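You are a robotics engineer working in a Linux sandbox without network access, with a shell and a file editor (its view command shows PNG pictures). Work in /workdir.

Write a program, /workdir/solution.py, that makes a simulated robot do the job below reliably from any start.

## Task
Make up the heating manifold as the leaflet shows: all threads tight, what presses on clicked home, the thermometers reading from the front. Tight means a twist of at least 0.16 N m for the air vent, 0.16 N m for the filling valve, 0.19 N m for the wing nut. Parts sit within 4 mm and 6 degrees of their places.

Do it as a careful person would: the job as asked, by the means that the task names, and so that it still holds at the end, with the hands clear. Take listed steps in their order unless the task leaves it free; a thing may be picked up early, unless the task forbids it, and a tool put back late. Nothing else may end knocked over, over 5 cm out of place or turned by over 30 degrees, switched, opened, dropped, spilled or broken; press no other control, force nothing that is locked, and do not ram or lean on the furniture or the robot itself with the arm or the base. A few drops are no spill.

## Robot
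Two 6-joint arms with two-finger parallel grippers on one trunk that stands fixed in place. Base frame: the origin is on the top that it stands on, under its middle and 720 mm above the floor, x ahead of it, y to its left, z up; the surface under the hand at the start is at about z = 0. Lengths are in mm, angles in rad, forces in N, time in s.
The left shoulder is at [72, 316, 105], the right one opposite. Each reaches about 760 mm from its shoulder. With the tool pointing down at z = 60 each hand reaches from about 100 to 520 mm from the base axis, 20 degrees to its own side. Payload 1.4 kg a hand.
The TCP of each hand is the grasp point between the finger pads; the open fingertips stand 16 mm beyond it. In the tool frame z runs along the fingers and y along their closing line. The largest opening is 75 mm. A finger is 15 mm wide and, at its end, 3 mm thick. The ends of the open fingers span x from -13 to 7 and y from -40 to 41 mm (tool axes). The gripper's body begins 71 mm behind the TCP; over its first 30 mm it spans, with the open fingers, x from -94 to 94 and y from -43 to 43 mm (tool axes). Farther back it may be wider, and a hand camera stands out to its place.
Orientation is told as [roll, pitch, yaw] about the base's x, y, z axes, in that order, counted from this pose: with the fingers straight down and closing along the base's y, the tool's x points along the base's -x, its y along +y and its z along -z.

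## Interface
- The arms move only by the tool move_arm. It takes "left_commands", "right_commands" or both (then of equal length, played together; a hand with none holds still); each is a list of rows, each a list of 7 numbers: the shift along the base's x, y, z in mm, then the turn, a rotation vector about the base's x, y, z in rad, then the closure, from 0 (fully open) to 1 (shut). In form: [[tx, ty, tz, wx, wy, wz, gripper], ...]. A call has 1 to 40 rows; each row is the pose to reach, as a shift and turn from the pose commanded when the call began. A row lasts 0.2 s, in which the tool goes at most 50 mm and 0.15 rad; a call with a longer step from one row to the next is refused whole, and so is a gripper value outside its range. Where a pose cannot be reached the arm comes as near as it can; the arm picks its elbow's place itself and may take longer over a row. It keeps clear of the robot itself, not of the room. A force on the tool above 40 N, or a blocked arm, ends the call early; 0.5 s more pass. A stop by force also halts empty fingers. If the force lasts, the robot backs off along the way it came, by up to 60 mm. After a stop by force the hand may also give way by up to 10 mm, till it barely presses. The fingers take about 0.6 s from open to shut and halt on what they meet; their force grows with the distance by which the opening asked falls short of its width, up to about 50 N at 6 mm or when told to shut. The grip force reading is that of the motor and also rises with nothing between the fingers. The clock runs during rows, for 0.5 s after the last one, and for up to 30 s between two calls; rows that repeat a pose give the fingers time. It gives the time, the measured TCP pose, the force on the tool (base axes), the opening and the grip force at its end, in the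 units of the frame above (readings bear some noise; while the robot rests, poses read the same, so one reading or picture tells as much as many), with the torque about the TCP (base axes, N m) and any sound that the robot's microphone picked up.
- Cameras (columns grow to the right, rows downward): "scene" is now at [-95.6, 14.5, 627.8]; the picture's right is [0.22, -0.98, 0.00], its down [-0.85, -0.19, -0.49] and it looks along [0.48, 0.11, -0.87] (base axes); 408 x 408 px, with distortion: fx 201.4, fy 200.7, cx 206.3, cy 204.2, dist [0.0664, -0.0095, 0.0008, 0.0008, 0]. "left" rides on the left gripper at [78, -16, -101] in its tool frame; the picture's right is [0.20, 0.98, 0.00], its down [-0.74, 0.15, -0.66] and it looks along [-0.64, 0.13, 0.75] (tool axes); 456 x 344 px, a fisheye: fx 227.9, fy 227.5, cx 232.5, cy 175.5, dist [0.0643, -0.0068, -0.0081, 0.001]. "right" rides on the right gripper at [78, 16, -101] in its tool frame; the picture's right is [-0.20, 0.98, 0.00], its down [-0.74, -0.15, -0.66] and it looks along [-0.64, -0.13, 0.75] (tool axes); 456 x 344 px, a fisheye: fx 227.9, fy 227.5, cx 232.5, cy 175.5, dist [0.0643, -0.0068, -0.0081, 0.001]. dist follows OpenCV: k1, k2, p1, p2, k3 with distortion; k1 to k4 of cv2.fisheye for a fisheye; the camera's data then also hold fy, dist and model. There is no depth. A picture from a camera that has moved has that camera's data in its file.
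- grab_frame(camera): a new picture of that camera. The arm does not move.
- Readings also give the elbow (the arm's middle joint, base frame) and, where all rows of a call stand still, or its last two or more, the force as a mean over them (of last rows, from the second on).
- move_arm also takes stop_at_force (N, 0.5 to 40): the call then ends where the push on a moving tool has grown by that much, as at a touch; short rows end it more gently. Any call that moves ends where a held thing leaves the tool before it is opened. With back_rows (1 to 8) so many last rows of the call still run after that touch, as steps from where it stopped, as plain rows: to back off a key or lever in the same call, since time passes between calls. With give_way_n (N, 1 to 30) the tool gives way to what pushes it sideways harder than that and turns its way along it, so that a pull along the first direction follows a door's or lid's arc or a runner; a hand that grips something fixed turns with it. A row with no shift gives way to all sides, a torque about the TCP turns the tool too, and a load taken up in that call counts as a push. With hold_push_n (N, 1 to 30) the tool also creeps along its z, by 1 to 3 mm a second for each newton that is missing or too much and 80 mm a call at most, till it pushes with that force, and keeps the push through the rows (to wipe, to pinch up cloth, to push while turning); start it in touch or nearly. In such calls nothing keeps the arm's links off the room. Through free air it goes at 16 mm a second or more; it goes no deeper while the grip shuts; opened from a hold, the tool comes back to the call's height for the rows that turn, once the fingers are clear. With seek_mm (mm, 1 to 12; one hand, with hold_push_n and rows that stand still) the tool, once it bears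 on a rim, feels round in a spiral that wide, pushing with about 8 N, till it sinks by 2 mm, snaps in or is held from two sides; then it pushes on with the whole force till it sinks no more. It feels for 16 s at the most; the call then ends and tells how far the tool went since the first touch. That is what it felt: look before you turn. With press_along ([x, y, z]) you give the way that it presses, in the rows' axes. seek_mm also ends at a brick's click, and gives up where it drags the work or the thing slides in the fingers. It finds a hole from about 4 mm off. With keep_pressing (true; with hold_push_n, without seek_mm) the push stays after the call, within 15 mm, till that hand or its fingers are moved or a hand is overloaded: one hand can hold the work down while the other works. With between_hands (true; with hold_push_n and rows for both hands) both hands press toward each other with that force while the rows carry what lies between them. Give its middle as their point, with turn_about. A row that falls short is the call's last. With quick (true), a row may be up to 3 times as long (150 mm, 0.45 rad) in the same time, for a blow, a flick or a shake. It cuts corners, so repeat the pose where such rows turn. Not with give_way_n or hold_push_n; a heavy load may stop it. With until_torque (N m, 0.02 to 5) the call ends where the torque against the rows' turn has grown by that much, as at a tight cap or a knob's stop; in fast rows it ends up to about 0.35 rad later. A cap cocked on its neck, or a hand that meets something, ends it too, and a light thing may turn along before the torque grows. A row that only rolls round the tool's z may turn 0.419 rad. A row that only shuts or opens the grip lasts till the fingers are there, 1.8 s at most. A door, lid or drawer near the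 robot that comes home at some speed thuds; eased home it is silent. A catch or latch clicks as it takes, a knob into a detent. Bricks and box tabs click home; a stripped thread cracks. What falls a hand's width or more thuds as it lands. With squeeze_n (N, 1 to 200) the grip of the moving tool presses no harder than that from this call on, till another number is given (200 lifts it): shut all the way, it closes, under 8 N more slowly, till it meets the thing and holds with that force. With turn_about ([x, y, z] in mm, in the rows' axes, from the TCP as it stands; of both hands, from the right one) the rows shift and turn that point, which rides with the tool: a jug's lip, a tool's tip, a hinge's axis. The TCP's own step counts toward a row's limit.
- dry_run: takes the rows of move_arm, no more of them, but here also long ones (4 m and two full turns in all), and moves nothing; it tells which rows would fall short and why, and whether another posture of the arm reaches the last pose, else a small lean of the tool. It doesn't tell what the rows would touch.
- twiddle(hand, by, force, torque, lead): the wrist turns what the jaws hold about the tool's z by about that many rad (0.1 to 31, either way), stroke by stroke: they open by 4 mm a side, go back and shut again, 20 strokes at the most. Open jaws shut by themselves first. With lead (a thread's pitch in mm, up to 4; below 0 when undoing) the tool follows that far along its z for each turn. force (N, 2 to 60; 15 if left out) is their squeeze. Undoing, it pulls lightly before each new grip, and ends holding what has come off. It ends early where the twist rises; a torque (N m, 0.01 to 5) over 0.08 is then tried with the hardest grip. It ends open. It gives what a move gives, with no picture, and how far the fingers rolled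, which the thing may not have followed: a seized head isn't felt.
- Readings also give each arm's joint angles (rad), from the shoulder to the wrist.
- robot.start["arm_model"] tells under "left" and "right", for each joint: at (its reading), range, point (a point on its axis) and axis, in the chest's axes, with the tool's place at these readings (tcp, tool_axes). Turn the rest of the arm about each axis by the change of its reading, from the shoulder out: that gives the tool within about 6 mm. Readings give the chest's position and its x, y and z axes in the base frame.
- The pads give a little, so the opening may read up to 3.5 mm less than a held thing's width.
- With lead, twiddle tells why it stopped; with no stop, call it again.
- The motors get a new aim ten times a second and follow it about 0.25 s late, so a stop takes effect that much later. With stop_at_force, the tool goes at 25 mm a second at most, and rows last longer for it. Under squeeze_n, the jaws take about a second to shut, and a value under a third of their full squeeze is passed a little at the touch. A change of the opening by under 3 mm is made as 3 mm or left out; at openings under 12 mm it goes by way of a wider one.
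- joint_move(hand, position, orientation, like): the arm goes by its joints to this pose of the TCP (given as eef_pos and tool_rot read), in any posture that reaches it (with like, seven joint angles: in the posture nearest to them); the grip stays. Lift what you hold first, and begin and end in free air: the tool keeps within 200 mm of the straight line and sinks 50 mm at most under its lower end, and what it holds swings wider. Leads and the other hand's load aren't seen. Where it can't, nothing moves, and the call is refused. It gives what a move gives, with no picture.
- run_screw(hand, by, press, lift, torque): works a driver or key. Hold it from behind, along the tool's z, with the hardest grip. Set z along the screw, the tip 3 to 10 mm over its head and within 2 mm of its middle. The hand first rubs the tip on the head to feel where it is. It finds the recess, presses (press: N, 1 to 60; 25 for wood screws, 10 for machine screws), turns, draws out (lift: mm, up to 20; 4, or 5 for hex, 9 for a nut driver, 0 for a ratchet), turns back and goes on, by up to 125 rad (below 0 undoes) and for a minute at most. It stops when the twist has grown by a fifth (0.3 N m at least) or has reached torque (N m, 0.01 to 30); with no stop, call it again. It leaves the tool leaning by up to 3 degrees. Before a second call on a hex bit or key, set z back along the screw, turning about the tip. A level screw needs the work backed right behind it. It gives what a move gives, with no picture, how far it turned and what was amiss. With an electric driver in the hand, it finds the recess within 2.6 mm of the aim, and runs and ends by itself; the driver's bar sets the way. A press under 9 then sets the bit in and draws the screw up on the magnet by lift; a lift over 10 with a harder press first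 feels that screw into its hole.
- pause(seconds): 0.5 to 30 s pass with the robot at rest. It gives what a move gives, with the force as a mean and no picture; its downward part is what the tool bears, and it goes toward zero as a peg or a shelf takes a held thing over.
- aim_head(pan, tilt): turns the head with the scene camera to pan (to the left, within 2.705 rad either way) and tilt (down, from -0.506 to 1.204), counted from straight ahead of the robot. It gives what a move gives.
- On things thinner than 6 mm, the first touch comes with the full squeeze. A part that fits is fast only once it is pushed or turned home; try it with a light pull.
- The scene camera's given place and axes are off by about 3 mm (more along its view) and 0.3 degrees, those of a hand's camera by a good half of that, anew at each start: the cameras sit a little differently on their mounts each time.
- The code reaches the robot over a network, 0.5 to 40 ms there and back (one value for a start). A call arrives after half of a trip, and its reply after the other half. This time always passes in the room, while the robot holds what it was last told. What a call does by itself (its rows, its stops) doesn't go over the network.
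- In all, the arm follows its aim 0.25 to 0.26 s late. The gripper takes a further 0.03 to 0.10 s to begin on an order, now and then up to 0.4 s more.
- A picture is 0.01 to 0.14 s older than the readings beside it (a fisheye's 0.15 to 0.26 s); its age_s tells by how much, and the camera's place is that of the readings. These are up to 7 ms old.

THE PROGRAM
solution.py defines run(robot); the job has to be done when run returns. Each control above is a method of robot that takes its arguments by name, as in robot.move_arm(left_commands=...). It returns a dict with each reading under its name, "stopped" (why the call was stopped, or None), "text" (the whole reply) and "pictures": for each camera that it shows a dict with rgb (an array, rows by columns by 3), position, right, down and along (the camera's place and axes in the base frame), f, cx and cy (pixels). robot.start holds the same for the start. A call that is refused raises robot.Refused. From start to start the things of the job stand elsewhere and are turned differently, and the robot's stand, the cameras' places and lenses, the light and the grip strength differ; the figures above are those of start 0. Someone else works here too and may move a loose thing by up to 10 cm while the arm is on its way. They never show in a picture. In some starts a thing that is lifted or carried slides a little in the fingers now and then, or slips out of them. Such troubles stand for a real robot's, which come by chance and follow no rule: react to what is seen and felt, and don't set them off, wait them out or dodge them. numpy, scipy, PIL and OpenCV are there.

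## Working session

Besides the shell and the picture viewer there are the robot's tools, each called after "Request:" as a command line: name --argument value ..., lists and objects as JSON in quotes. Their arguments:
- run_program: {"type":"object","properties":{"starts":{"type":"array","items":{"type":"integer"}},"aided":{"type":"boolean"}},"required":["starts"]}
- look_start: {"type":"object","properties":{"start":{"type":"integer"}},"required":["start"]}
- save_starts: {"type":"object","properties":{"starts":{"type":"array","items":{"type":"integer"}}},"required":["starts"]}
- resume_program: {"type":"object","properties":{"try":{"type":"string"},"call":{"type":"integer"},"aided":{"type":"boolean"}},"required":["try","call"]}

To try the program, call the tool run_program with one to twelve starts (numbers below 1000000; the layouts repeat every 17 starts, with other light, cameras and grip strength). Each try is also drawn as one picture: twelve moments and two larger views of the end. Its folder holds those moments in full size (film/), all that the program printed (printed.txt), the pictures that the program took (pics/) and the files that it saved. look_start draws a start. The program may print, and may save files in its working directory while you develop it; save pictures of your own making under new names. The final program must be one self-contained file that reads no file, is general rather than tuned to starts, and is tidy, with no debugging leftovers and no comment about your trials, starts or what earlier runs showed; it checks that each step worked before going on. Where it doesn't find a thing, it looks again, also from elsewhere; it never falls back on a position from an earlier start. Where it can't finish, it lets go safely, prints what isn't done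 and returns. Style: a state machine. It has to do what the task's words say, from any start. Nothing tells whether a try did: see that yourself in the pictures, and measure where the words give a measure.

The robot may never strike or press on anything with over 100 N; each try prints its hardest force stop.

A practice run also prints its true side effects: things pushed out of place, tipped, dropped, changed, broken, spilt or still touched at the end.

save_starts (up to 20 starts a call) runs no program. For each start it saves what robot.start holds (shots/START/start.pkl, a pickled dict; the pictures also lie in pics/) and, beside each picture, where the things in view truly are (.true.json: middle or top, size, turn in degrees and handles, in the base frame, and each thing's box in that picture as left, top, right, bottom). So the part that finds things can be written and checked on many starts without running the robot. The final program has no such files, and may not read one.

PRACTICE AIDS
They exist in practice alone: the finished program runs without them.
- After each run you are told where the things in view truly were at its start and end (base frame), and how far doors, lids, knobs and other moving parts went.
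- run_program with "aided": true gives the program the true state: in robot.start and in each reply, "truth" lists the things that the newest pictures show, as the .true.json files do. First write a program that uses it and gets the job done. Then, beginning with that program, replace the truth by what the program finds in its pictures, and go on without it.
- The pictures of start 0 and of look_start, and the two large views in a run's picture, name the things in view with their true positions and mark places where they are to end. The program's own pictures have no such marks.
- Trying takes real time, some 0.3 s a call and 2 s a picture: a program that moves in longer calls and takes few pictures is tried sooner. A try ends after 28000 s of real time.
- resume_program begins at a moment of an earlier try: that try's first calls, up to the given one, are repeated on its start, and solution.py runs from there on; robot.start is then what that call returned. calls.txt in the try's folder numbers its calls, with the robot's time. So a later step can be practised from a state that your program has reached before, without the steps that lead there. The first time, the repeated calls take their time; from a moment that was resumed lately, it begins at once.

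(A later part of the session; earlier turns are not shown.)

```bash
cd /workdir; cat src/h_plan.py src/i_bench.py
```

```text
# ------------------------------------------------------------------------------------------- planning

HOVER = 45.0
REGRASP_COST, LEANING_COSTS = 4.0, np.array([0.0, 1.5, 4.0])


class Move:
    """One pick and place: the arm, the number of the grasp, the opening before it, and the poses the part may end in."""

    def __init__(self, arm, number, opening, targets, final, cost):
        self.arm, self.number, self.opening = arm, number, opening
        self.targets, self.final, self.cost = targets, final, cost


def load_points(arm):
    return None if arm.load is None else apply(arm.held, arm.load.kind.hull)


def column(arm, T, heights):
    """The postures with the tool at these heights above T."""
    return arm.near_joints(np.array([shift(z=h) @ T for h in heights]))


def posture_cost(arm, T):
    """How awkward it is to work with the tool at T; infinite where the arm can't."""
    q = arm.joints(T)
    room = leeway(q)
    return np.where(room > 0.04, 1.5 * ramp(-room, -0.2, -0.04) ** 2 + ramp(-q[..., 2], -0.85, -0.4) ** 2
                    + 2 * (1 + T[..., 2, 2]), np.inf)


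def bench_cost(kind, T, numbers=slice(None)):
    """For grasps of a part that rests at T: how near the hand comes to the bench, and how lopsided it holds."""
    tools, widths, loose = T @ kind.grasps[numbers], kind.widths[numbers], kind.loose[numbers]
    cost = np.full(len(tools), np.inf)
    suited = np.where(loose, abs(T[2, 2] - kind.rests[-1][2, 2]) < 0.5, np.abs(tools[:, 2, 1]) < (0.55 if kind.round else 0.2))
    index = np.nonzero(suited & (tools[:, 2, 2] < -0.4))[0]
    for width in np.unique(widths[index]):
        some = index[widths[index] == width]
        balls = hand_balls('right', round(min(width + 16, OPEN)))
        height = apply(tools[some], balls[:, :3])[..., 2] - balls[:, 3]
        tips, body = height[:, balls[:, 2] > -12].min(1), height[:, balls[:, 2] <= -12].min(1)
        cost[some] = np.where((tips > 0.5) & (body > 2.5), 2 * ramp(-body, -14, -2.5) ** 2 + ramp(-tips, -3, 0), np.inf)
    return cost + 8 * tools[:, 2, 1] ** 2 + 4.0 * loose


def mount_cost(arm, kind, T):
    """Beyond posture_cost: pressing and turning go best with the tool upright and the wrist above the work."""
    cost = posture_cost(arm, T)
    if kind.joint != 'lay':
        wrist = TOOL * T[..., :2, 2] + (kind.joint == 'press') * TOOL_OFFSET * T[..., :2, 0]
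        cost = cost + (np.linalg.norm(wrist, axis=-1) / 55) ** 4
    return cost


class Planner:
    """Chooses grasps, places to set a part down on the way, and paths."""

    def __init__(self, room):
        self.room, self.barred = room, []
        self.random = np.random.default_rng(1)
        self.views = self.random.uniform([-1.5, -0.6, 0.6, 0.0, 0.8, -1.9], [1.7, 1.1, 2.3, 1.45, 2.34, 1.9], (24000, 6))

    def margin(self, arm, q, opening, load):
        return self.room.clearance(arm, q, opening, load=load) - 30 * (leeway(q) < 0.02)

    def route(self, arm, goal, opening, beyond=()):
        """A clear path to the posture goal, or None. The robot's guard has to let it pass, and the postures beyond it."""
        start, load = arm.q, load_points(arm)
        ends = self.margin(arm, np.array([start, goal]), opening, load)
        if ends[1] < 0:
            return None
        swing = np.array([550, 550, 450, 300, 250, 130]) + (0 if load is None else np.abs(load).max())

        def clear(a, b):
            q = np.linspace(a, b, int(np.abs(b - a) @ swing / 22) + 3)
            need = np.min([np.full(len(q), 16.0)] + [gap - 2 + 0.04 * np.abs(q - end) @ swing
                                                     for gap, end in zip(ends, (start, goal))], 0)
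            return all((self.margin(arm, q[k::4], opening, load) > need[k::4]).all() for k in (2, 0, 1, 3))

        def lifted(q, height):
            return column(arm, arm.tool(q), [height])[0]

        def trials():
            yield []
            for height in (40, 80, 130, 190):
                up = [lifted(q, max(15.0, height + 70 - arm.tool(q)[2, 3])) for q in (start, goal)]
                yield from ([up[1]], [up[0]], up)
            for _ in range(60):
                up = [lifted(q, self.random.uniform(20, 160)) for q in (start, goal)]
                via = (up[0] + up[1]) / 2 + self.random.normal(0, 1, 6) * (0.35, 0.2, 0.3, 0.3, 0.3, 0.5)
                yield [up[0], np.clip(via, LOWEST + 0.1, HIGHEST - 0.1), up[1]]

        refusals = 0
        for vias in trials():
            path = [start, *vias, goal]
            if all(clear(a, b) for a, b in zip(path, path[1:])):
                if arm.would_pass(path[1:] + list(beyond)):
                    return path[1:]
                refusals += 1
                if refusals > 3:
                    break
        return None

    def room_cost(self, arm, T, opening, without=None, heights=(0, 15, 30, HOVER)):
        """How tight it is for the hand to come down to T and go up again; infinite where it would touch."""
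        q = arm.raised(arm.joints(T), heights)
        if any(other is arm and np.abs(posture - q[0]).max() < 0.3 for other, posture in self.barred):
            return np.inf
        gap = self.room.clearance(arm, q, opening, without, tips=6.0).min()
        return 3 * ramp(-gap, -7, -1) ** 2 if gap > 1 and leeway(q).min() > 0.02 else np.inf

    def best_tool(self, arm, tools, cost, openings, without):
        """Of these tool poses, each with a cost so far, the one that is best with the room it finds.

        Gives its whole cost, its number and the best of the openings, of which the first is preferred.
        """
        best = np.inf, None, None
        for k in np.argsort(cost)[:10]:
            for rank, opening in enumerate(np.minimum(openings, OPEN)):
                if cost[k] + 0.4 * rank < best[0]:
                    total = cost[k] + 0.4 * rank + self.room_cost(arm, tools[k], opening, without)
                    best = (total, k, opening) if total < best[0] else best
        return best

    def placing(self, arm, part, targets, grip, width, final):
        """Of the poses in which the part may be set down with this grasp, the best and its cost."""
        tools = targets @ grip
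        cost = mount_cost(arm, part.kind, tools) if final else posture_cost(arm, tools) + 8 * tools[:, 2, 1] ** 2
        cost, k, _ = self.best_tool(arm, tools, cost, [width + 12], part)
        return None if k is None else targets[k], cost

    def stations(self, part):
        """Free places on the bench in each way that the part can rest there, with a cost for each."""
        kind, room = part.kind, self.room
        spots = np.array([(x, y, 0.0) for x in range(130, 531, 25) for y in range(-550, 551, 25)])
        reach = np.min([np.linalg.norm(spots[:, :2] - arm_base(hand)[:2], axis=1) for hand in SIDE], 0)
        gap = room.gap(spots + 20 * EZ, part, 110.0, bench=False) - kind.size[:2].min() / 2
        keep = (reach > 190) & (reach < 440) & (gap > 22) & room.on_bench(spots)
        spots = spots[keep][np.argsort(-gap[keep])]
        chosen = []
        for spot in spots:
            if all(length(spot - other) > 45 for other in chosen):
                chosen.append(spot)
        poses, costs = [], []
        for number, rest in enumerate(kind.rests):
            yaws = [0] if kind.alike and number == 0 else np.arange(12) * pi / 6
            T = np.array([shift(*spot) @ spin(EZ, yaw) @ rest for spot in chosen for yaw in yaws]).reshape(-1, 4, 4)
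            hull = apply(T, kind.hull[:24])
            gap = room.gap(hull.reshape(-1, 3), part, 50.0, bench=False).reshape(hull.shape[:2])
            for foot in [arm_base(hand) for hand in SIDE] + [0 * EX]:
                gap = np.minimum(gap, np.linalg.norm(hull[..., :2] - foot[:2], axis=2) - 90)
            gap = gap.min(1)
            poses.append(T[gap > 14])
            costs.append(1.5 * ramp(-gap[gap > 14], -50, -14) ** 2 + np.linalg.norm(T[gap > 14, :2, 3] - part.pose[:2, 3], axis=1) / 600)
        return poses, np.concatenate(costs)

    def visit_costs(self, kind, poses, families=slice(None)):
        """For each arm, pose (all resting alike) and family of grasps: the cost of working there, were nothing in the way."""
        costs = np.full((len(self.room.arms), len(poses), kind.family.max() + 1), np.inf)
        base = bench_cost(kind, poses[0])
        usable = np.nonzero((base < np.inf) & np.isin(kind.family, np.arange(costs.shape[2])[families]))[0]
        for a, arm in enumerate(self.room.arms):
            cost = posture_cost(arm, poses[:, None] @ kind.grasps[usable]) + base[usable]
            for k, family in enumerate(kind.family[usable]):
                costs[a, :, family] = np.minimum(costs[a, :, family], cost[:, k])
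        return costs

    @staticmethod
    def cheapest_way(kind, visits, tolls, mounts):
        """The cost and the steps (arm, place, family) from place 0 to the goal (place -1), with two stops at most.

        A part may be set down leaning a little, that is with the tool placed as for a steeper family.
        """
        steeper = np.array([np.arange(len(kind.steeper)), kind.steeper, kind.steeper[kind.steeper]])
        leaning = visits[..., steeper] + LEANING_COSTS[:, None]
        drops, onward, values = leaning.min(2), [mounts], []
        for _ in range(2):
            values.append((visits + onward[-1][:, None]).min((0, 2)) + tolls)
            onward.append((drops + values[-1][:, None]).min(1))
        totals = [(visits[:, 0] + cost).min() for cost in onward]
        steps, place = [], 0
        for stops in range(int(np.argmin(totals)), -1, -1):
            a, family = np.unravel_index(np.argmin(visits[:, place] + onward[stops]), mounts.shape)
            steps.append((a, place, family))
            place = int(np.argmin(drops[a, :, family] + values[stops - 1])) if stops else -1
            steps.append((a, place, steeper[np.argmin(leaning[a, place, :, family]) if stops else 0, family]))
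        return min(totals), steps

    def plan(self, part, goal):
        """The next move on the part's cheapest way to its goal, or None.

        The way is first sought as if nothing stood about; then the room at each of its steps is checked.
        """
        kind, arms = part.kind, self.room.arms
        goals, poses, tolls, loose = goal @ kind.turns, part.pose[None], np.array([np.inf]), kind.loose[kind.first]
        mounts = np.full((len(arms), len(loose)), np.inf)
        mounts[:, ~loose] = [mount_cost(arm, kind, goals[:, None] @ kind.grasps[kind.first[~loose]]).min(0) for arm in arms]
        visits, checked, widened = self.visit_costs(kind, poses), {}, False
        for _ in range(400):
            total, steps = self.cheapest_way(kind, visits, tolls, mounts)
            if total > REGRASP_COST + 2 and not widened:
                stations, costs = self.stations(part)
                start = np.where(loose, visits[:, 0].min(0), 0)
                useful = start <= min(np.sort(start[loose])[:60].max(initial=0), 99)
                visits = np.concatenate([visits] + [self.visit_costs(kind, T, useful) for T in stations if len(T)], 1)
                poses, tolls, widened = np.concatenate([poses] + stations), np.r_[tolls, costs + REGRASP_COST], True
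                continue
            if total == np.inf:
                break
            unchecked = [step for step in steps if step not in checked]
            if not unchecked:
                (a, _, _), (_, place, family) = steps[:2]
                number, opening = checked[steps[0]]
                targets = goals if place < 0 else poses[place] @ kind.grasps[kind.family == family] @ inverse(kind.grasps[number])
                return Move(arms[a], number, opening, targets, place < 0, total)
            a, place, family = step = unchecked[0]
            members, width = np.nonzero(kind.family == family)[0], kind.widths[kind.first[family]]
            if place < 0:
                checked[step], mounts[a, family] = self.placing(arms[a], part, goals, kind.grasps[members[0]], width, True)
                continue
            tools = poses[place] @ kind.grasps[members]
            cost = posture_cost(arms[a], tools) + bench_cost(kind, poses[place], members)
            for hand, tool in part.failures * (place == 0):
                alike = np.linalg.norm(tools[:, :3, :3] - tool[:3, :3], axis=(1, 2)) < 0.5
                cost = cost + 3.0 * alike * (hand == arms[a].hand)
            visits[a, place, family], k, opening = self.best_tool(arms[a], tools, cost, [width + 22, width + 14],
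                                                                  part if place else None)
            checked[step] = None if k is None else (members[k], opening)
        return None

    def viewpoints(self, arm, picture, points):
        """Postures in free air, and for each how well its camera would see each of the points (0 to 1)."""
        T = arm.tool(self.views)
        camera = T @ arm.mount
        keep = (T[:, 2, 3] > 135) & (T[:, 2, 2] < -0.55) & (camera[:, 2, 3] > 190) & (camera[:, 2, 3] < 330)
        q, camera = self.views[keep], camera[keep]
        sweep = Sweep(picture, [])
        sweep.open = cv2.erode(sweep.open.astype(np.uint8), np.ones((11, 11), np.uint8), borderValue=0) > 0
        p = apply(inverse(camera), points).astype(np.float32)
        distance = np.linalg.norm(p, axis=2)
        steep = (camera[:, 2, 3, None] - points[:, 2]) / distance
        return q, sweep.shows(picture.pixels(p)) * ramp(-distance, -440, -310) * ramp(steep, 0.45, 0.65)


# -------------------------------------------------------------------------------------------- the job


def say(*words):
    print(*words, flush=True)


class Bench:
    """Getting to know the bench: where the plate, the leaflet and the parts are, and how the arms' readings err."""

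    def __init__(self, robot):
        self.robot = robot
        self.arms = [Arm(robot, hand) for hand in SIDE]
        self.room = Room(self.arms)
        self.planner, self.calibration = Planner(self.room), Calibration(self.arms)
        self.plate = Shape(plate_solids(), 4)
        self.sample = {}

    def travel(self, arm, goal, opening=None, beyond=()):
        """Takes the arm to a posture by a clear path."""
        for other in self.arms:
            if other is not arm and np.abs(other.q - PARKED).max() > 0.2:
                self.park(other)
        arm.anchor()
        path = self.planner.route(arm, goal, max(arm.opening if opening is None else opening, arm.width * bool(arm.load)), beyond)
        if path is None:
            raise Trouble(f'the {arm.hand} arm has no clear way')
        arm.follow(path, opening)

    def hover(self, arm, T, height, opening=None):
        """Takes the tool to this height over T; a place that can't be come at is barred from further plans."""
        q = arm.joints(T)
        try:
            self.travel(arm, arm.raised(q, [height])[0], opening, [q])
        except Trouble:
            self.planner.barred.append((arm, q))
            raise

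    def park(self, arm):
        arm.anchor()
        path = self.planner.route(arm, PARKED, arm.width)
        arm.follow(path or self.way_up(arm) + [PARKED], rest=0)

    @staticmethod
    def way_up(arm):
        """A way straight up and back from wherever the arm is, to above everything."""
        path = list(column(arm, arm.tool(), [40, 90]))
        return path + [np.r_[path[-1][0], PARKED[1:5], path[-1][5]]]

    def clear_the_view(self):
        for arm in self.arms:
            arm.anchor()
            arm.follow(self.way_up(arm) + [PARKED], OPEN, rest=0)

    def head_sweep(self, pan):
        self.robot.aim_head(pan=pan, tilt=1.0)
        self.robot.pause(seconds=0.5)
        return Sweep(Picture(self.robot.grab_frame(camera='scene')['pictures']['scene']), self.room.bodies())

    def find_fixture(self, sweep, shape, key, colour, wanted, spread, spans):
        camera = inverse(sweep.picture.pose)
        guesses = sweep.guesses(shape.skin(600), np.eye(4), key, colour, np.arange(-0.4, 0.41, 0.05), wanted, 8, 4, 30)
        fits = [fit_edges(sweep.picture, shape, camera @ T, information(spread, camera[:3, :3]), spans=spans) for T in guesses]
        fit = max(fits, key=lambda fit: fit.support * fit.count, default=None)
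        if fit is None or fit.support < 0.7:
            return None
        T = sweep.picture.pose @ fit.pose
        return Body(shape, shift(*T[:2, 3]) @ spin(EZ, heading(T[:3, 0])))

    def find_fixtures(self):
        """Finds the plate, the leaflet and the bars with the head's camera."""
        room = self.room
        for pan in (0.0, 0.5, -0.5, 0.25, -0.25):
            sweep = self.head_sweep(pan)
            room.plate = room.plate or self.find_fixture(sweep, self.plate, (-BAR_X, 60, PLATE_TOP), BLUE, room.on_bench,
                                                         [15, 15, 2, 0.005, 0.005, 0.1], (5, 3, 2, 1.5))
            room.leaflet = room.leaflet or self.find_fixture(sweep, LEAFLET, (10, 0, 17), WHITE, room.on_bench,
                                                             [25, 25, 2, 0.005, 0.02, 0.1], (10, 7, 5, 3, 2))
            if room.plate and room.leaflet:
                sweep.hide(in_camera(sweep.picture, room.bodies()))
                for kind in self.missing(['red bar', 'blue bar']):
                    room.add(sweep.parts(kind, room.on_bench, room.bodies(), 2)[:1])
                if not self.missing(['red bar', 'blue bar']):
                    return
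        if not (room.plate and room.leaflet):
            raise Trouble('the plate or the leaflet is not to be seen')

    def missing(self, names=KINDS, merit=0.2):
        return [KINDS[name] for name in names
                if sum(part.kind.name == name and part.merit > merit for part in self.room.parts) < KINDS[name].count]

    def tour(self, arm, postures):
        """Pictures from these postures, taken in a short round; those that can't be reached are left out."""
        postures = list(postures)
        while postures:
            k = int(np.argmin([(np.abs(q - arm.q) * (2.5, 2, 2, 1, 1, 1)).max() for q in postures]))
            try:
                self.travel(arm, postures.pop(k), OPEN)
            except Trouble:
                continue
            yield arm.look()

    def free_views(self, arm, postures):
        return self.room.clearance(arm, postures, OPEN) > 18

    def calibrate(self, arm):
        """Looks at the plate from several sides and fits the error of the arm's readings to what is seen."""
        room, pictures, found = self.room, [], 0
        self.sample[arm] = arm.look()
        points = apply(room.plate.pose, [(x, y, PLATE_TOP) for x in (-70, 0, 70) for y in (-110, 0, 110)])
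        postures, sight = self.planner.viewpoints(arm, self.sample[arm], points)
        postures = postures[np.argsort(-sight.sum(1))[:160]]
        weights = np.array([2, 2, 2, 1, 1, 0.7])
        for picture in self.tour(arm, spread_out(postures[self.free_views(arm, postures)] * weights, 7) / weights):
            pictures.append(picture)
            found += self.sight_plate(picture, wide=found < 3)
        if found < 3:
            raise Trouble(f'the {arm.hand} camera does not make out the plate')
        arm.find_mount(pictures)
        self.recalibrate()
        return pictures

    def sight_plate(self, picture, wide):
        """Adds a sighting of the plate to the calibration; wide allows for a camera pose that is still rough."""
        room = self.room
        picture.update()
        T = inverse(picture.pose) @ room.plate.pose
        starts = [spin(axis, 0.06) @ T for axis in (EX, -EX, EY, -EY)] * wide + [T]
        others = picture.hand + in_camera(picture, room.bodies(room.plate)) * (not wide)
        fits = [fit_edges(picture, self.plate, S, information([20] * 3 + [0.1] * 3), others, anchor=T,
                          spans=(20, 14, 10, 6, 4, 2.5, 2)) for S in starts]
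        fit = max(fits, key=lambda fit: fit.count)
        if fit.support < 0.7 or fit.count < 120:
            return False
        self.calibration.sightings.append((picture, fit))
        self.recalibrate()
        return True

    def recalibrate(self):
        """Refits the arms' errors to all that they have seen so far, and moves the parts to suit."""
        self.calibration.landmarks = [(apply(part.rest, part.kind.middle)[2], part.views)
                                      for part in self.room.parts if len(part.views) > 1]
        self.calibration.solve(self.room.plate.pose)
        for part in self.room.parts:
            if part.picture is not None and part.picture.arm is not None:
                part.picture.update()
                part.pose = part.picture.pose @ part.fit.pose
                part.pose = part.settled(part.picture.pose[:3, 3])

    def cells(self):
        """A grid of points over the part of the bench on which loose parts may lie."""
        p = np.array([(x, y, 15.0) for x in range(90, 760, 40) for y in range(-700, 701, 40)])
        return p[self.room.on_bench(p) & (self.room.plate.shape.distance(apply(inverse(self.room.plate.pose), p)) > 10)]

    def scan(self, arm, points, kinds, wanted, enough=lambda: False, most=9):
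        """Looks at these points from as few postures as will do, and takes in the parts seen."""
        postures, sight = self.planner.viewpoints(arm, self.sample[arm], points)
        sight *= self.planner.random.uniform(0.8, 1, (len(sight), 1))
        chosen, seen = [], np.zeros(len(points))
        while len(chosen) < most:
            gain = np.maximum(sight - seen, 0).sum(1)
            k = int(np.argmax(gain))
            if gain[k] < max(0.3, 0.012 * len(points)):
                break
            if self.free_views(arm, postures[k:k + 1])[0]:
                chosen.append(postures[k])
                seen = np.maximum(seen, np.minimum(1.4 * sight[k], 1))
            sight[k] = 0
        for picture in self.tour(arm, chosen):
            self.take_in(picture, kinds, wanted)
            if enough():
                return

    def take_in(self, picture, kinds, wanted):
        """Adds the parts of these kinds that the picture shows to what is known."""
        picture.update()
        room, eye = self.room, picture.pose[:3, 3]
        fixed = [body for body in room.bodies() if body.kind is None or body.kind not in kinds or body.place is not None]
        sweep = Sweep(picture, fixed)
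        for kind in kinds:
            found = sweep.parts(kind, lambda p: wanted(p) & (np.linalg.norm(p - eye, axis=1) < 450), fixed, kind.count + 1)
            room.add(found)
            sure = [part for part in found if part.merit > 0.45 and part in room.parts]
            fixed = fixed + sure
            sweep.hide(in_camera(picture, sure))
        self.recalibrate()

    def survey(self, arm, kinds):
        cells = self.cells()
        cells = cells[cells[:, 1] * SIDE[arm.hand] < 30]
        for picture in self.calibrate(arm):
            self.take_in(picture, kinds, self.room.on_bench)
        self.scan(arm, cells, kinds, self.room.on_bench)
```

```bash
cd /workdir; cat src/j_hands.py dev/x_b.py dev/logger.py
```

```text
# ------------------------------------------------------------------------------------- handling parts

PAD = np.array([0.0, 0.0, 8.0])
GRASP_SLACK, REST_SLACK = np.array([1.8, 1.8, 2, 0.06, 0.06, 0.05]), np.array([4, 4, 2, 0.03, 0.03, 0.1])
WIDE_SPANS, NARROW_SPANS = (14, 9, 6, 4, 2.5, 2), (6, 4, 2.5, 2)


class Handling(Bench):
    """Taking parts up and setting them down, guided by the hand's camera."""

    def remeasure(self, part, sweep, spans=WIDE_SPANS):
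        """Fits a loose part anew where it is thought to lie; says whether it is there, or may be, being hidden."""
        picture = sweep.picture
        others = picture.hand + in_camera(picture, self.room.bodies(part))
        found = sweep.measure(part.kind, part.pose, others, spans)
        colour, shown = colour_share(picture, part.kind, found.fit.pose, others)
        log('   remeasure', part.kind.name, 'col', colour, 'shown', shown, 'sup', found.fit.support, 'n', found.fit.count, 'moved', difference(found.pose, part.pose))
        if found.fit.support * colour > 0.3 and found.fit.count > 14:
            part.pose = found.pose
            return True
        return shown < 0.45

    def locate(self, part, picture):
        """Measures a loose part and its neighbours in a picture from close by."""
        room, sweep = self.room, Sweep(picture, [])
        for other in room.bodies(part):
            if other.kind is not None and other.place is None and length(other.middle - part.middle) < 110:
                self.remeasure(other, sweep, (9, 6, 4, 2.5, 2))
        if not self.remeasure(part, sweep):
            others = room.bodies(part)
            found = Sweep(picture, others).parts(part.kind, lambda p: np.linalg.norm(p - part.middle, axis=1) < 140, others, 3)
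            if not found or found[0].merit < 0.2:
                room.parts.remove(part)
                raise Trouble(f'the {part.kind.name} is not where it was')
            part.pose = found[0].pose

    def pick(self, part, move):
        arm, kind = move.arm, part.kind
        grasps, width = kind.grasps[kind.family == kind.family[move.number]], kind.widths[move.number]
        planned = part.pose @ kind.grasps[move.number]

        def nearest_grasp():
            return min(grasps, key=lambda G: length((part.pose @ G - planned)[:3, :3]))

        self.hover(arm, planned, HOVER, move.opening)
        self.locate(part, arm.look())
        goal = part.pose @ nearest_grasp()
        if length(difference(goal, planned) / np.repeat([16, 0.3], 3)) > 1:
            raise Trouble(f'the {kind.name} lies otherwise than thought')
        arm.approach(goal, PAD, GRASP_SLACK, 7)
        self.remeasure(part, Sweep(arm.look(), []), NARROW_SPANS)
        grip = nearest_grasp()
        goal = part.pose @ grip
        miss = arm.steer(goal, PAD, GRASP_SLACK)
        above = arm.lower(apply(goal, PAD)[2], PAD)
        off = difference(inverse(arm.tool()) @ goal, np.eye(4))
        arm.grip(0)
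        log('  grip', kind.name, 'miss', miss, 'above', above, 'off', off, 'width', arm.width, 'of', width, arm.reply[arm.hand + '_grasp_force'])
        if not (4 if kind.loose[move.number] else width - 6) < arm.width < width + 4:
            part.failures.append((arm.hand, goal))
            arm.grip(move.opening)
            arm.rise(HOVER)
            raise Trouble(f'the fingers did not close on the {kind.name} as they should')
        part.picture, part.views = None, []
        arm.load, arm.held = part, shift(off[0], 0, off[2]) @ spin(EY, off[4]) @ inverse(grip)
        arm.rise(HOVER)
        log('  lifted: force', arm.reply[arm.hand + '_mean force'], 'aim-q', arm.aim - arm.q)
        self.measure_hold(arm, arm.look())

    def measure_hold(self, arm, picture):
        """Measures how the load sits in the fingers, allowing that it has slid; says whether it was made out."""
        kind, to_camera = arm.load.kind, inverse(arm.mount)
        others = picture.hand + in_camera(picture, self.room.bodies())

        def fitted(T, give, spans):
            lever = apply(to_camera, PAD) - T[:3, 3]
            prior = information([give, 0.5, give, 0.012, give / 35, 0.012], to_camera[:3, :3], lever)
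            return fit_edges(picture, kind.shape, T, prior, others, spans=spans)

        fit = fitted(to_camera @ arm.held, 1.5, (10, 7, 4, 2.5, 2))
        if fit.support < 0.65:
            slides = [shift(x, 0, z) @ shift(*PAD) @ spin(EY, turn) @ shift(*-PAD)
                      for turn in (0, -0.3, 0.3) for x in (0, -8, 8) for z in (-6, 0, 7, 14, 21, 28)]
            fits = sorted((fitted(to_camera @ slide @ arm.held, 6, (14, 9, 5)) for slide in slides), key=lambda f: -f.count)
            fits = [fit] + [fitted(f.pose, 3, (7, 4, 2.5, 2)) for f in fits[:6]]
            fit = max(fits, key=lambda f: f.support ** 2 * f.count * (1.3 if f is fit else 1))
        log('   hold', kind.name, 'sup', fit.support, 'n', fit.count, 'moved', difference(arm.mount @ fit.pose, arm.held), 'sd', np.sqrt(np.diag(fit.cov)), 'w', arm.width)
        if fit.support > 0.5:
            arm.held = arm.mount @ fit.pose
        return fit.support > 0.5

    def carry(self, arm, move, height):
        """Takes the load to above the best of the move's targets, and gives that."""
        for _ in range(4):
            target, _ = self.planner.placing(arm, arm.load, move.targets, inverse(arm.held), arm.width, move.final)
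            if target is None:
                break
            try:
                self.hover(arm, target @ inverse(arm.held), height)
                return target
            except Trouble:
                pass
        raise Trouble(f'there is no room to set the {arm.load.kind.name} down')

    def let_go(self, arm, T):
        """Opens the fingers on a part that rests at T, and leaves it."""
        part, spare = arm.load, 16
        arm.load, part.pose = None, T
        arm.grip(arm.width + spare)
        arm.rise(HOVER)

    def set_down(self, arm, move):
        part = arm.load
        target = self.carry(arm, move, 30)
        self.measure_hold(arm, arm.look())
        goal, point = target @ inverse(arm.held), arm.held[:3, 3]
        arm.approach(goal, point, REST_SLACK, 8)
        miss = arm.steer(goal, point, REST_SLACK)
        above = arm.lower(target[2, 3] - apply(target, part.kind.shape.corners)[:, 2].min() - 3, point)
        log('  set down', part.kind.name, 'miss', miss, 'above', above, 'force', arm.reply[arm.hand + '_mean force'])
        part.pose = arm.tool() @ arm.held
        self.let_go(arm, part.settled(part.middle + EZ))
        part.failures = []
        self.locate(part, arm.look())


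class Joining(Handling):
    """Fitting parts to the manifold."""

    def sight_manifold(self, picture, base):
        """Where the plate, or the bar base on it, is in the picture; the pose is in the frame of the arm's readings."""
        room, arm = self.room, picture.arm
        fitted = [part for part in room.bodies() if part.kind is not None and part.place is not None]
        shape = Shape([solid for body in [room.plate] + fitted
                       for solid in moved(body.shape.solids, inverse(room.plate.pose) @ body.pose)], 4)
        hand = picture.hand + ([] if arm.load is None else [(arm.load.shape, inverse(arm.mount) @ arm.held)])
        others = hand + in_camera(picture, [body for body in room.bodies(room.plate) if body not in fitted])
        T = inverse(picture.pose) @ room.plate.pose
        starts = [T] + [T @ shift(*step) for step in np.vstack([np.eye(3), -np.eye(3)]) * 7]
        prior = information([5] * 3 + [0.015] * 3, lever=-T[:3, 3])
        fit = fit_widely(picture, shape, starts, prior, others, WIDE_SPANS, T)
        log('   manifold sup', fit.support, 'n', fit.count, 'off', difference(picture.pose @ fit.pose, room.plate.pose))
        if fit.support < 0.5 or fit.count < 40:
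            raise Trouble('the manifold cannot be made out')
        T = fit.pose @ inverse(room.plate.pose) @ base.pose
        if base is not room.plate:
            around = hand + [(body.shape, T @ inverse(base.pose) @ body.pose) for body in room.bodies(base)]
            prior = information([1.5, 1.5, 0.4, 0.002, 0.01, 0.006], T[:3, :3])
            fit = fit_edges(picture, base.shape, T, prior, around, spans=(4, 2.5, 2))
            log('   base sup', fit.support, 'n', fit.count, 'off', difference(inverse(T) @ fit.pose, np.eye(4)))
            T = fit.pose if fit.support > 0.5 else T
        return picture.pose @ T

    def sight_seat(self, arm, base, target):
        """Takes a picture; gives the load's seat in the frame of the arm's readings."""
        picture = arm.look()
        self.measure_hold(arm, picture)
        seat = self.sight_manifold(picture, base) @ inverse(base.pose) @ target
        log('   SEEN part-seat', difference(arm.tool() @ arm.held, seat))
        return seat

    def offer(self, arm, move, base):
        """Brings the load over its seat and lowers it on; gives the target and the seat as seen."""
        kind = arm.load.kind
        target = self.carry(arm, move, kind.entry + 22)
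        seat = self.sight_seat(arm, base, target)
        slack = np.array([0.5, 0.5, 2, 0.025, 0.025, 0.15 if len(kind.turns) > 2 else 0.008])
        arm.approach(shift(z=kind.entry - 1) @ seat @ inverse(arm.held), arm.held[:3, 3], slack, 9)
        seat = self.sight_seat(arm, base, target)
        point = arm.held[:3, 3]
        miss = arm.steer(shift(z=kind.entry - 1) @ seat @ inverse(arm.held), point, slack)
        log('  steered', miss)
        above = arm.lower(seat[2, 3] - 2, point)
        log('  lowered', difference(arm.tool() @ arm.held, seat), 'force', arm.reply[arm.hand + '_mean force'])
        return target, self.sight_seat(arm, base, target)

    def measure_seated(self, part, picture, base):
        """Measures a part that has been left on the manifold; gives how far it is off its place."""
        room = self.room
        seen = self.sight_manifold(picture, base) @ inverse(base.pose)
        others = picture.hand + [(body.shape, inverse(picture.pose) @ seen @ body.pose) for body in room.bodies(part)]
        T = inverse(picture.pose) @ seen @ part.pose
        fit = fit_edges(picture, part.shape, T, information([3, 3, 3, 0.05, 0.05, 0.05]), others, spans=(8, 5, 3, 2, 2))
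        T = inverse(seen) @ picture.pose @ fit.pose
        log('   seated', part.kind.name, 'sup', fit.support, 'n', fit.count, 'in plate', difference(inverse(room.plate.pose) @ T, np.eye(4)))
        return T
import re
def fetch(b, name, goal):
    for _ in range(7):
        parts = [p for p in b.room.parts if p.kind.name == name and p.place is None and p.merit > .2] or [p for p in b.room.parts if p.kind.name == name and p.place is None]
        plans = [(m.cost, k, m) for k, m in enumerate(b.planner.plan(p, goal) for p in parts[:2]) if m]
        c, k, m = min(plans); part = parts[k]
        log('PLAN', name, part.middle, m.arm.hand, 'cost', c, 'final', m.final, 'tilt', angle_between((part.pose @ part.kind.grasps[m.number])[:3, 2], -EZ))
        try: b.pick(part, m); part.pose = m.arm.tool() @ m.arm.held
        except Trouble as e: log('TROUBLE', e); continue
        if m.final: return part, m
        try: b.set_down(m.arm, m)
        except Trouble as e:
            log('TROUBLE', e)
            if m.arm.load: raise
def state(arm, seat): return difference(arm.tool() @ arm.held, seat), 'F', arm.reply.get(arm.hand + '_mean force', arm.force), 'M', arm.reply[arm.hand + '_moment'], 'w', arm.width
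def x_press(b, arm, base, target, seat, top=32):
    point = arm.held[:3, 3]; q = arm.q
    for f in range(4, top + 1, 4):
        snd = arm.send([arm.aim_for(q, 0) + arm.lead(q, -f * EZ, point)], rest=3); log('   press', f, *state(arm, seat))
        if 'heard' in snd: break
    q = arm.q - FLEX * arm.torques(arm.q, -f * EZ, point)
    arm.send([arm.aim_for(q, 0) + arm.lead(q, -g * EZ, point) for g in np.linspace(f, 0, 5)], rest=3); log('   eased', *state(arm, seat))
    return b.sight_seat(arm, base, target)
def x_seek(b, arm, base, target, seat):
    for k in range(2):
        up = (arm.tool() @ arm.held - seat)[2, 3]
        if up < {'wing nut': 10, 'red bar': 6, 'blue bar': 6}.get(arm.load.kind.name, 5) or k and arm.load.kind.joint == 'screw': break
        t = _ROB['t']; arm.feel(10, 4 + k); log('   SEEK', _ROB['t'] - t, *state(arm, seat)); seat = b.sight_seat(arm, base, target)
    return seat
ANG = np.arange(0, -4.45, -.1); SPINS = np.array([spin(EZ, a) for a in ANG])
def strokes(arm, T, grips):
    q = arm.joints((T @ SPINS)[None] @ grips[:, None])
    ok = (leeway(q) > .06) & (q[..., 2] > .5) & (np.abs(np.diff(q, axis=1, prepend=q[:, :1])).max(2) < .4)
    return np.cumprod(ok, 1).sum(1), q
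def x_turn(b, arm, base, target, seat, most):
    part = arm.load; kind = part.kind; nut = kind.name == 'wing nut'; width = arm.width; total = 0
    T = arm.tool() @ arm.held; T0 = shift(*T[:3, 3]) @ spin(EZ, heading(T[:3, 0])); grip = inverse(T0) @ arm.tool(); T = T0
    usable = ~kind.loose & (kind.grasps[:, 2, 2] < -.85) & (kind.widths == kind.widths[0])
    for s in range(most):
        count, Q = strokes(arm, T, grip[None]); n = min(count[0], 33 if nut else 99) - 1; Q = Q[0]
        point = apply(inverse(grip), 10 * EZ); rec = []; stop = False; i = 0
        low = (T - seat)[2, 3] < 4 or not nut
        while i < n:
            j = min(n, i + (3 if low else 8)); way = np.tanh(np.diff(Q[i:j + 1], axis=0) / .004)
            snd = arm.send([arm.aim_for(q, w) + arm.lead(q, -(6 if s < 2 else 2) * EZ, point) for q, w in zip(Q[i + 1:j + 1], way)], rest=1)
            i = j; d = difference(arm.tool(), T @ SPINS[i] @ grip); rec.append((d[5] * 1000, arm.reply[arm.hand + '_moment'][2] * 100))
            if d[5] > .06 or 'heard' in snd:
                log('   TIGHT?', total + .1 * i, d, 'M', arm.reply[arm.hand + '_moment'], 'w', arm.width); stop = True; break
        total += .1 * i
        log('   stroke %d to %.1f' % (s, total), d if n > 0 else '', 'lag/M', ' '.join('%d/%d' % r for r in rec), 'w', arm.width)
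        if stop:
            for extra in np.arange(1, 5) * .06:
                q = arm.joints(T @ spin(EZ, ANG[i] - extra) @ grip)
                if leeway(q) < .03: break
                arm.send([arm.aim_for(q, way[-1])], rest=2); log('     more', extra, difference(arm.tool(), T @ SPINS[i] @ grip), 'M', arm.reply[arm.hand + '_moment'], 'w', arm.width)
            arm.send([arm.aim_for(arm.q, 0)], rest=2); arm.send([arm.aim_for(arm.q, 0)], rest=2)
        seat = b.sight_seat(arm, base, target)
        if stop or s == most - 1: break
        now = arm.tool() @ arm.held; before = T @ SPINS[i]; T = shift(*T0[:2, 3], now[2, 3]) @ spin(EZ, heading(now[:3, 0])); old = inverse(T) @ before @ grip
        arm.load = None; arm.grip(width + 18)
        grips = kind.grasps[usable]; count, Q = strokes(arm, T, grips)
        k = np.argmax(np.minimum(count, 33 if nut else 38) - 30 * (1 + grips[:, 2, 2]) - 8 * np.ptp(Q[:, :25, :3], axis=1).sum(1)); grip = grips[k]
        back = (heading(grip[:3, 1]) - heading(old[:3, 1]) + .8) % (2 * pi) - .8; rest = difference(spin(EZ, -back) @ grip, old)
        path = arm.joints(np.array([T @ spin(EZ, t * back) @ nudged(old, t * rest) for t in np.linspace(0, 1, 12)[1:]]))
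        arm.follow(path); miss = arm.steer(T @ grip, PAD, np.array([2, 2, 2, .06, .06, .06]), 3)
        arm.grip(0); arm.load = part; arm.held = inverse(arm.tool()) @ T; width = arm.width
        log('   regrip back %.2f tilt %.2f' % (back, math.acos(-grip[2, 2])), difference(arm.tool(), T @ grip), 'w', arm.width)
def probe(b):
    arm = b.arms[0]; T0 = forward(arm.hand, arm.aim)
    lines = [((260, -300, z), (100, -300, z), a) for z in (25, 80) for a in (0, 1.5, -1.5)] + [((260, -60, z), (60, -40, z), a) for z in (25, 90) for a in (1.2, 2.8, -.2)] + [((330, 100, 30), (150, 150, 30), a) for a in (1.2, 2.8, -.2)]
    for p, e, a in lines:
        Ts = [pose(np.array(p) + (0, 0, 40), rotation(a * EZ) @ TOOL_DOWN)] + [pose(x, rotation(a * EZ) @ TOOL_DOWN) for x in np.linspace(p, e, 33)]
        try: txt = b.robot._r.dry_run(right_commands=[[*map(float, difference(T, T0)), 0.3] for T in Ts])['text']
        except Exception as x: log('probe refused', x); continue
        _ROB['n'] += 1
        log('PROBE', p, e, a, txt[:260].replace('\n', ' '))
def run(robot):
    b = begin(robot); room = b.room; P = room.plate.pose
    for a in b.arms: b.park(a)
    if abs(P[1, 3]) < 60: probe(b)
    def bar(c): return next(p for p in room.parts if p.kind.name == c + ' bar')
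    steps = [('red bar', None, (BAR_X, 0, 19)), ('blue bar', None, (-BAR_X, 0, 19)), ('clamp', None, (0, -120, 44)), ('filling valve', 'blue', (0, -160, 42)),
             ('flow meter', 'red', (0, 75, 39)), ('red thermometer', 'red', (0, 160, 42)), ('air vent', 'red', (0, -160, 42)), ('wing nut', None, (0, -120, 61))]
    for k, (name, on, at) in enumerate(steps):
        if k < b.done: continue
        base = bar(on) if on else room.plate
        try:
            part, m = fetch(b, name, base.pose @ shift(*at)); arm = m.arm
            target, seat = b.offer(arm, m, base)
            seat = x_seek(b, arm, base, target, seat)
            if part.kind.joint == 'press': seat = x_press(b, arm, base, target, seat)
            if part.kind.joint == 'lay': x_press(b, arm, base, target, seat, 8)
            if part.kind.joint == 'screw': x_turn(b, arm, base, target, seat, 36 if name == 'wing nut' else 12)
            b.let_go(arm, target); part.place = at
            T = b.measure_seated(part, arm.look(), base)
            if 'bar' in name: part.pose = shift(T[0, 3], T[1, 3], 19) @ spin(EZ, heading(T[:3, 0]))
        except Exception:
            log(traceback.format_exc())
            for a in b.arms:
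                if a.load: b.let_go(a, a.tool() @ a.held)
        b.done = k + 1; b.planner.barred = []; checkpoint(b)
    for a in b.arms: b.park(a)


# ---- development logging
import pickle, time, io, base64, zlib, traceback
np.set_printoptions(precision=3, suppress=True, linewidth=200)
_LOG = open('log.txt', 'w'); _PICS = []; _T0 = time.time(); _ROB = {}
def _fmt(x):
    if isinstance(x, (list, tuple)) and len(x) and all(isinstance(v, (int, float)) for v in x): x = np.array(x, float)
    if isinstance(x, np.ndarray) and x.ndim == 1:
        if len(x) == 6 and np.abs(x[:3]).max() > 0.2: return '[%.1f %.1f %.1f|%.3f %.3f %.3f]' % tuple(x)
        return '[' + ' '.join('%.3g' % round(v, 3) for v in x) + ']'
    return '%.3g' % round(x, 3) if isinstance(x, float) else str(x)
def log(*a):
    _LOG.write('%4.0f %3d ' % (_ROB.get('t', 0), _ROB.get('n', 0)) + ' '.join(map(_fmt, a)) + '\n'); _LOG.flush()
class Spy:
    def __init__(s, r): s._r = r; s.start = r.start; s.Refused = r.Refused; s.f = open('calls.pkl', 'wb')
    def __getattr__(s, k):
        def call(**kw):
            o = getattr(s._r, k)(**kw); _ROB['n'] = _ROB.get('n', 0) + 1; _ROB['t'] = o.get('t', _ROB.get('t', 0))
            if k == 'grab_frame': _ROB['pic'] = o['pictures'][kw['camera']]
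            else:
                pickle.dump((_ROB['n'], k, kw, {a: b for a, b in o.items() if a != 'pictures'}), s.f); s.f.flush()
                odd = [l for l in o['text'].split('\n') if l and not l.startswith(('t:', 'left_', 'right_', 'chest', 'head pan', 'left joints allow', 'right joints allow', 'every row', 'stops so far'))]
                if odd: log('    !', k, ' / '.join(odd)[:400])
            return o
        return call
_look = Arm.look; _PF = open('pics.pkl', 'wb')
def look(self):
    p = _look(self); d = dict(_ROB['pic']); d['rgb'] = cv2.imencode('.jpg', d['rgb'][..., ::-1], [cv2.IMWRITE_JPEG_QUALITY, 97, cv2.IMWRITE_JPEG_SAMPLING_FACTOR, cv2.IMWRITE_JPEG_SAMPLING_FACTOR_444])[1]
    pickle.dump(dict(n=_ROB['n'], data=d, pose=p.pose, mount=self.mount, width=self.width, hand=self.hand, q=self.slackened(), held=self.held, load=self.load and self.load.kind.name, state=_ROB['dump']() if 'dump' in _ROB else None), _PF); _PF.flush()
    return p
Arm.look = look
def dump(b):
    r = b.room
    return dict(plate=r.plate and r.plate.pose, leaflet=r.leaflet and r.leaflet.pose, parts=[(p.kind.name, p.pose, p.merit, p.place, any(p is a.load for a in b.arms)) for p in r.parts],
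                arms=[(a.error, a.mount, a.sense, a.q) for a in b.arms])
def checkpoint(b):
    class P(pickle.Pickler):
        def persistent_id(s, o):
            if isinstance(o, type) and globals().get(o.__name__) is o: return ('g', o.__name__)
            if isinstance(o, Kind): return ('k', o.name)
            if isinstance(o, Spy): return ('r', 0)
            if isinstance(o, Planner): return ('p', 0)
            if isinstance(o, Shape):
                if o is LEAFLET: return ('g', 'LEAFLET')
                for k in KINDS.values():
                    if k.shape is o: return ('s', k.name)
            if isinstance(o, np.ndarray) and o.ndim == 3 and o.size > 1e5: return ('z', o.shape)
    f = io.BytesIO(); P(f).dump((b, _ROB['n'])); open('ck_%04d.bin' % _ROB['n'], 'wb').write(zlib.compress(f.getvalue())); log('checkpoint', _ROB['n'])
def restore(robot, blob):
    class U(pickle.Unpickler):
        def persistent_load(s, i):
            t, v = i
            return globals()[v] if t == 'g' else KINDS[v] if t == 'k' else KINDS[v].shape if t == 's' else robot if t == 'r' else np.broadcast_to(np.float32(0), v) if t == 'z' else None
    b, _ROB['n'] = U(io.BytesIO(zlib.decompress(base64.b64decode(blob)))).load(); b.planner = Planner(b.room); _ROB['dump'] = lambda: dump(b)
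    return b
CK = None
def begin(robot):
    if CK: return restore(Spy(robot), CK)
    b = Joining(Spy(robot)); _ROB['dump'] = lambda: dump(b)
    b.clear_the_view(); b.find_fixtures()
    for arm in b.arms: b.survey(arm, list(KINDS.values()))
    b.room.keep_best(); pickle.dump(dump(b), open('state.pkl', 'wb')); log('missing', [k.name for k in b.missing()]); b.done = 0; checkpoint(b)
    return b
```

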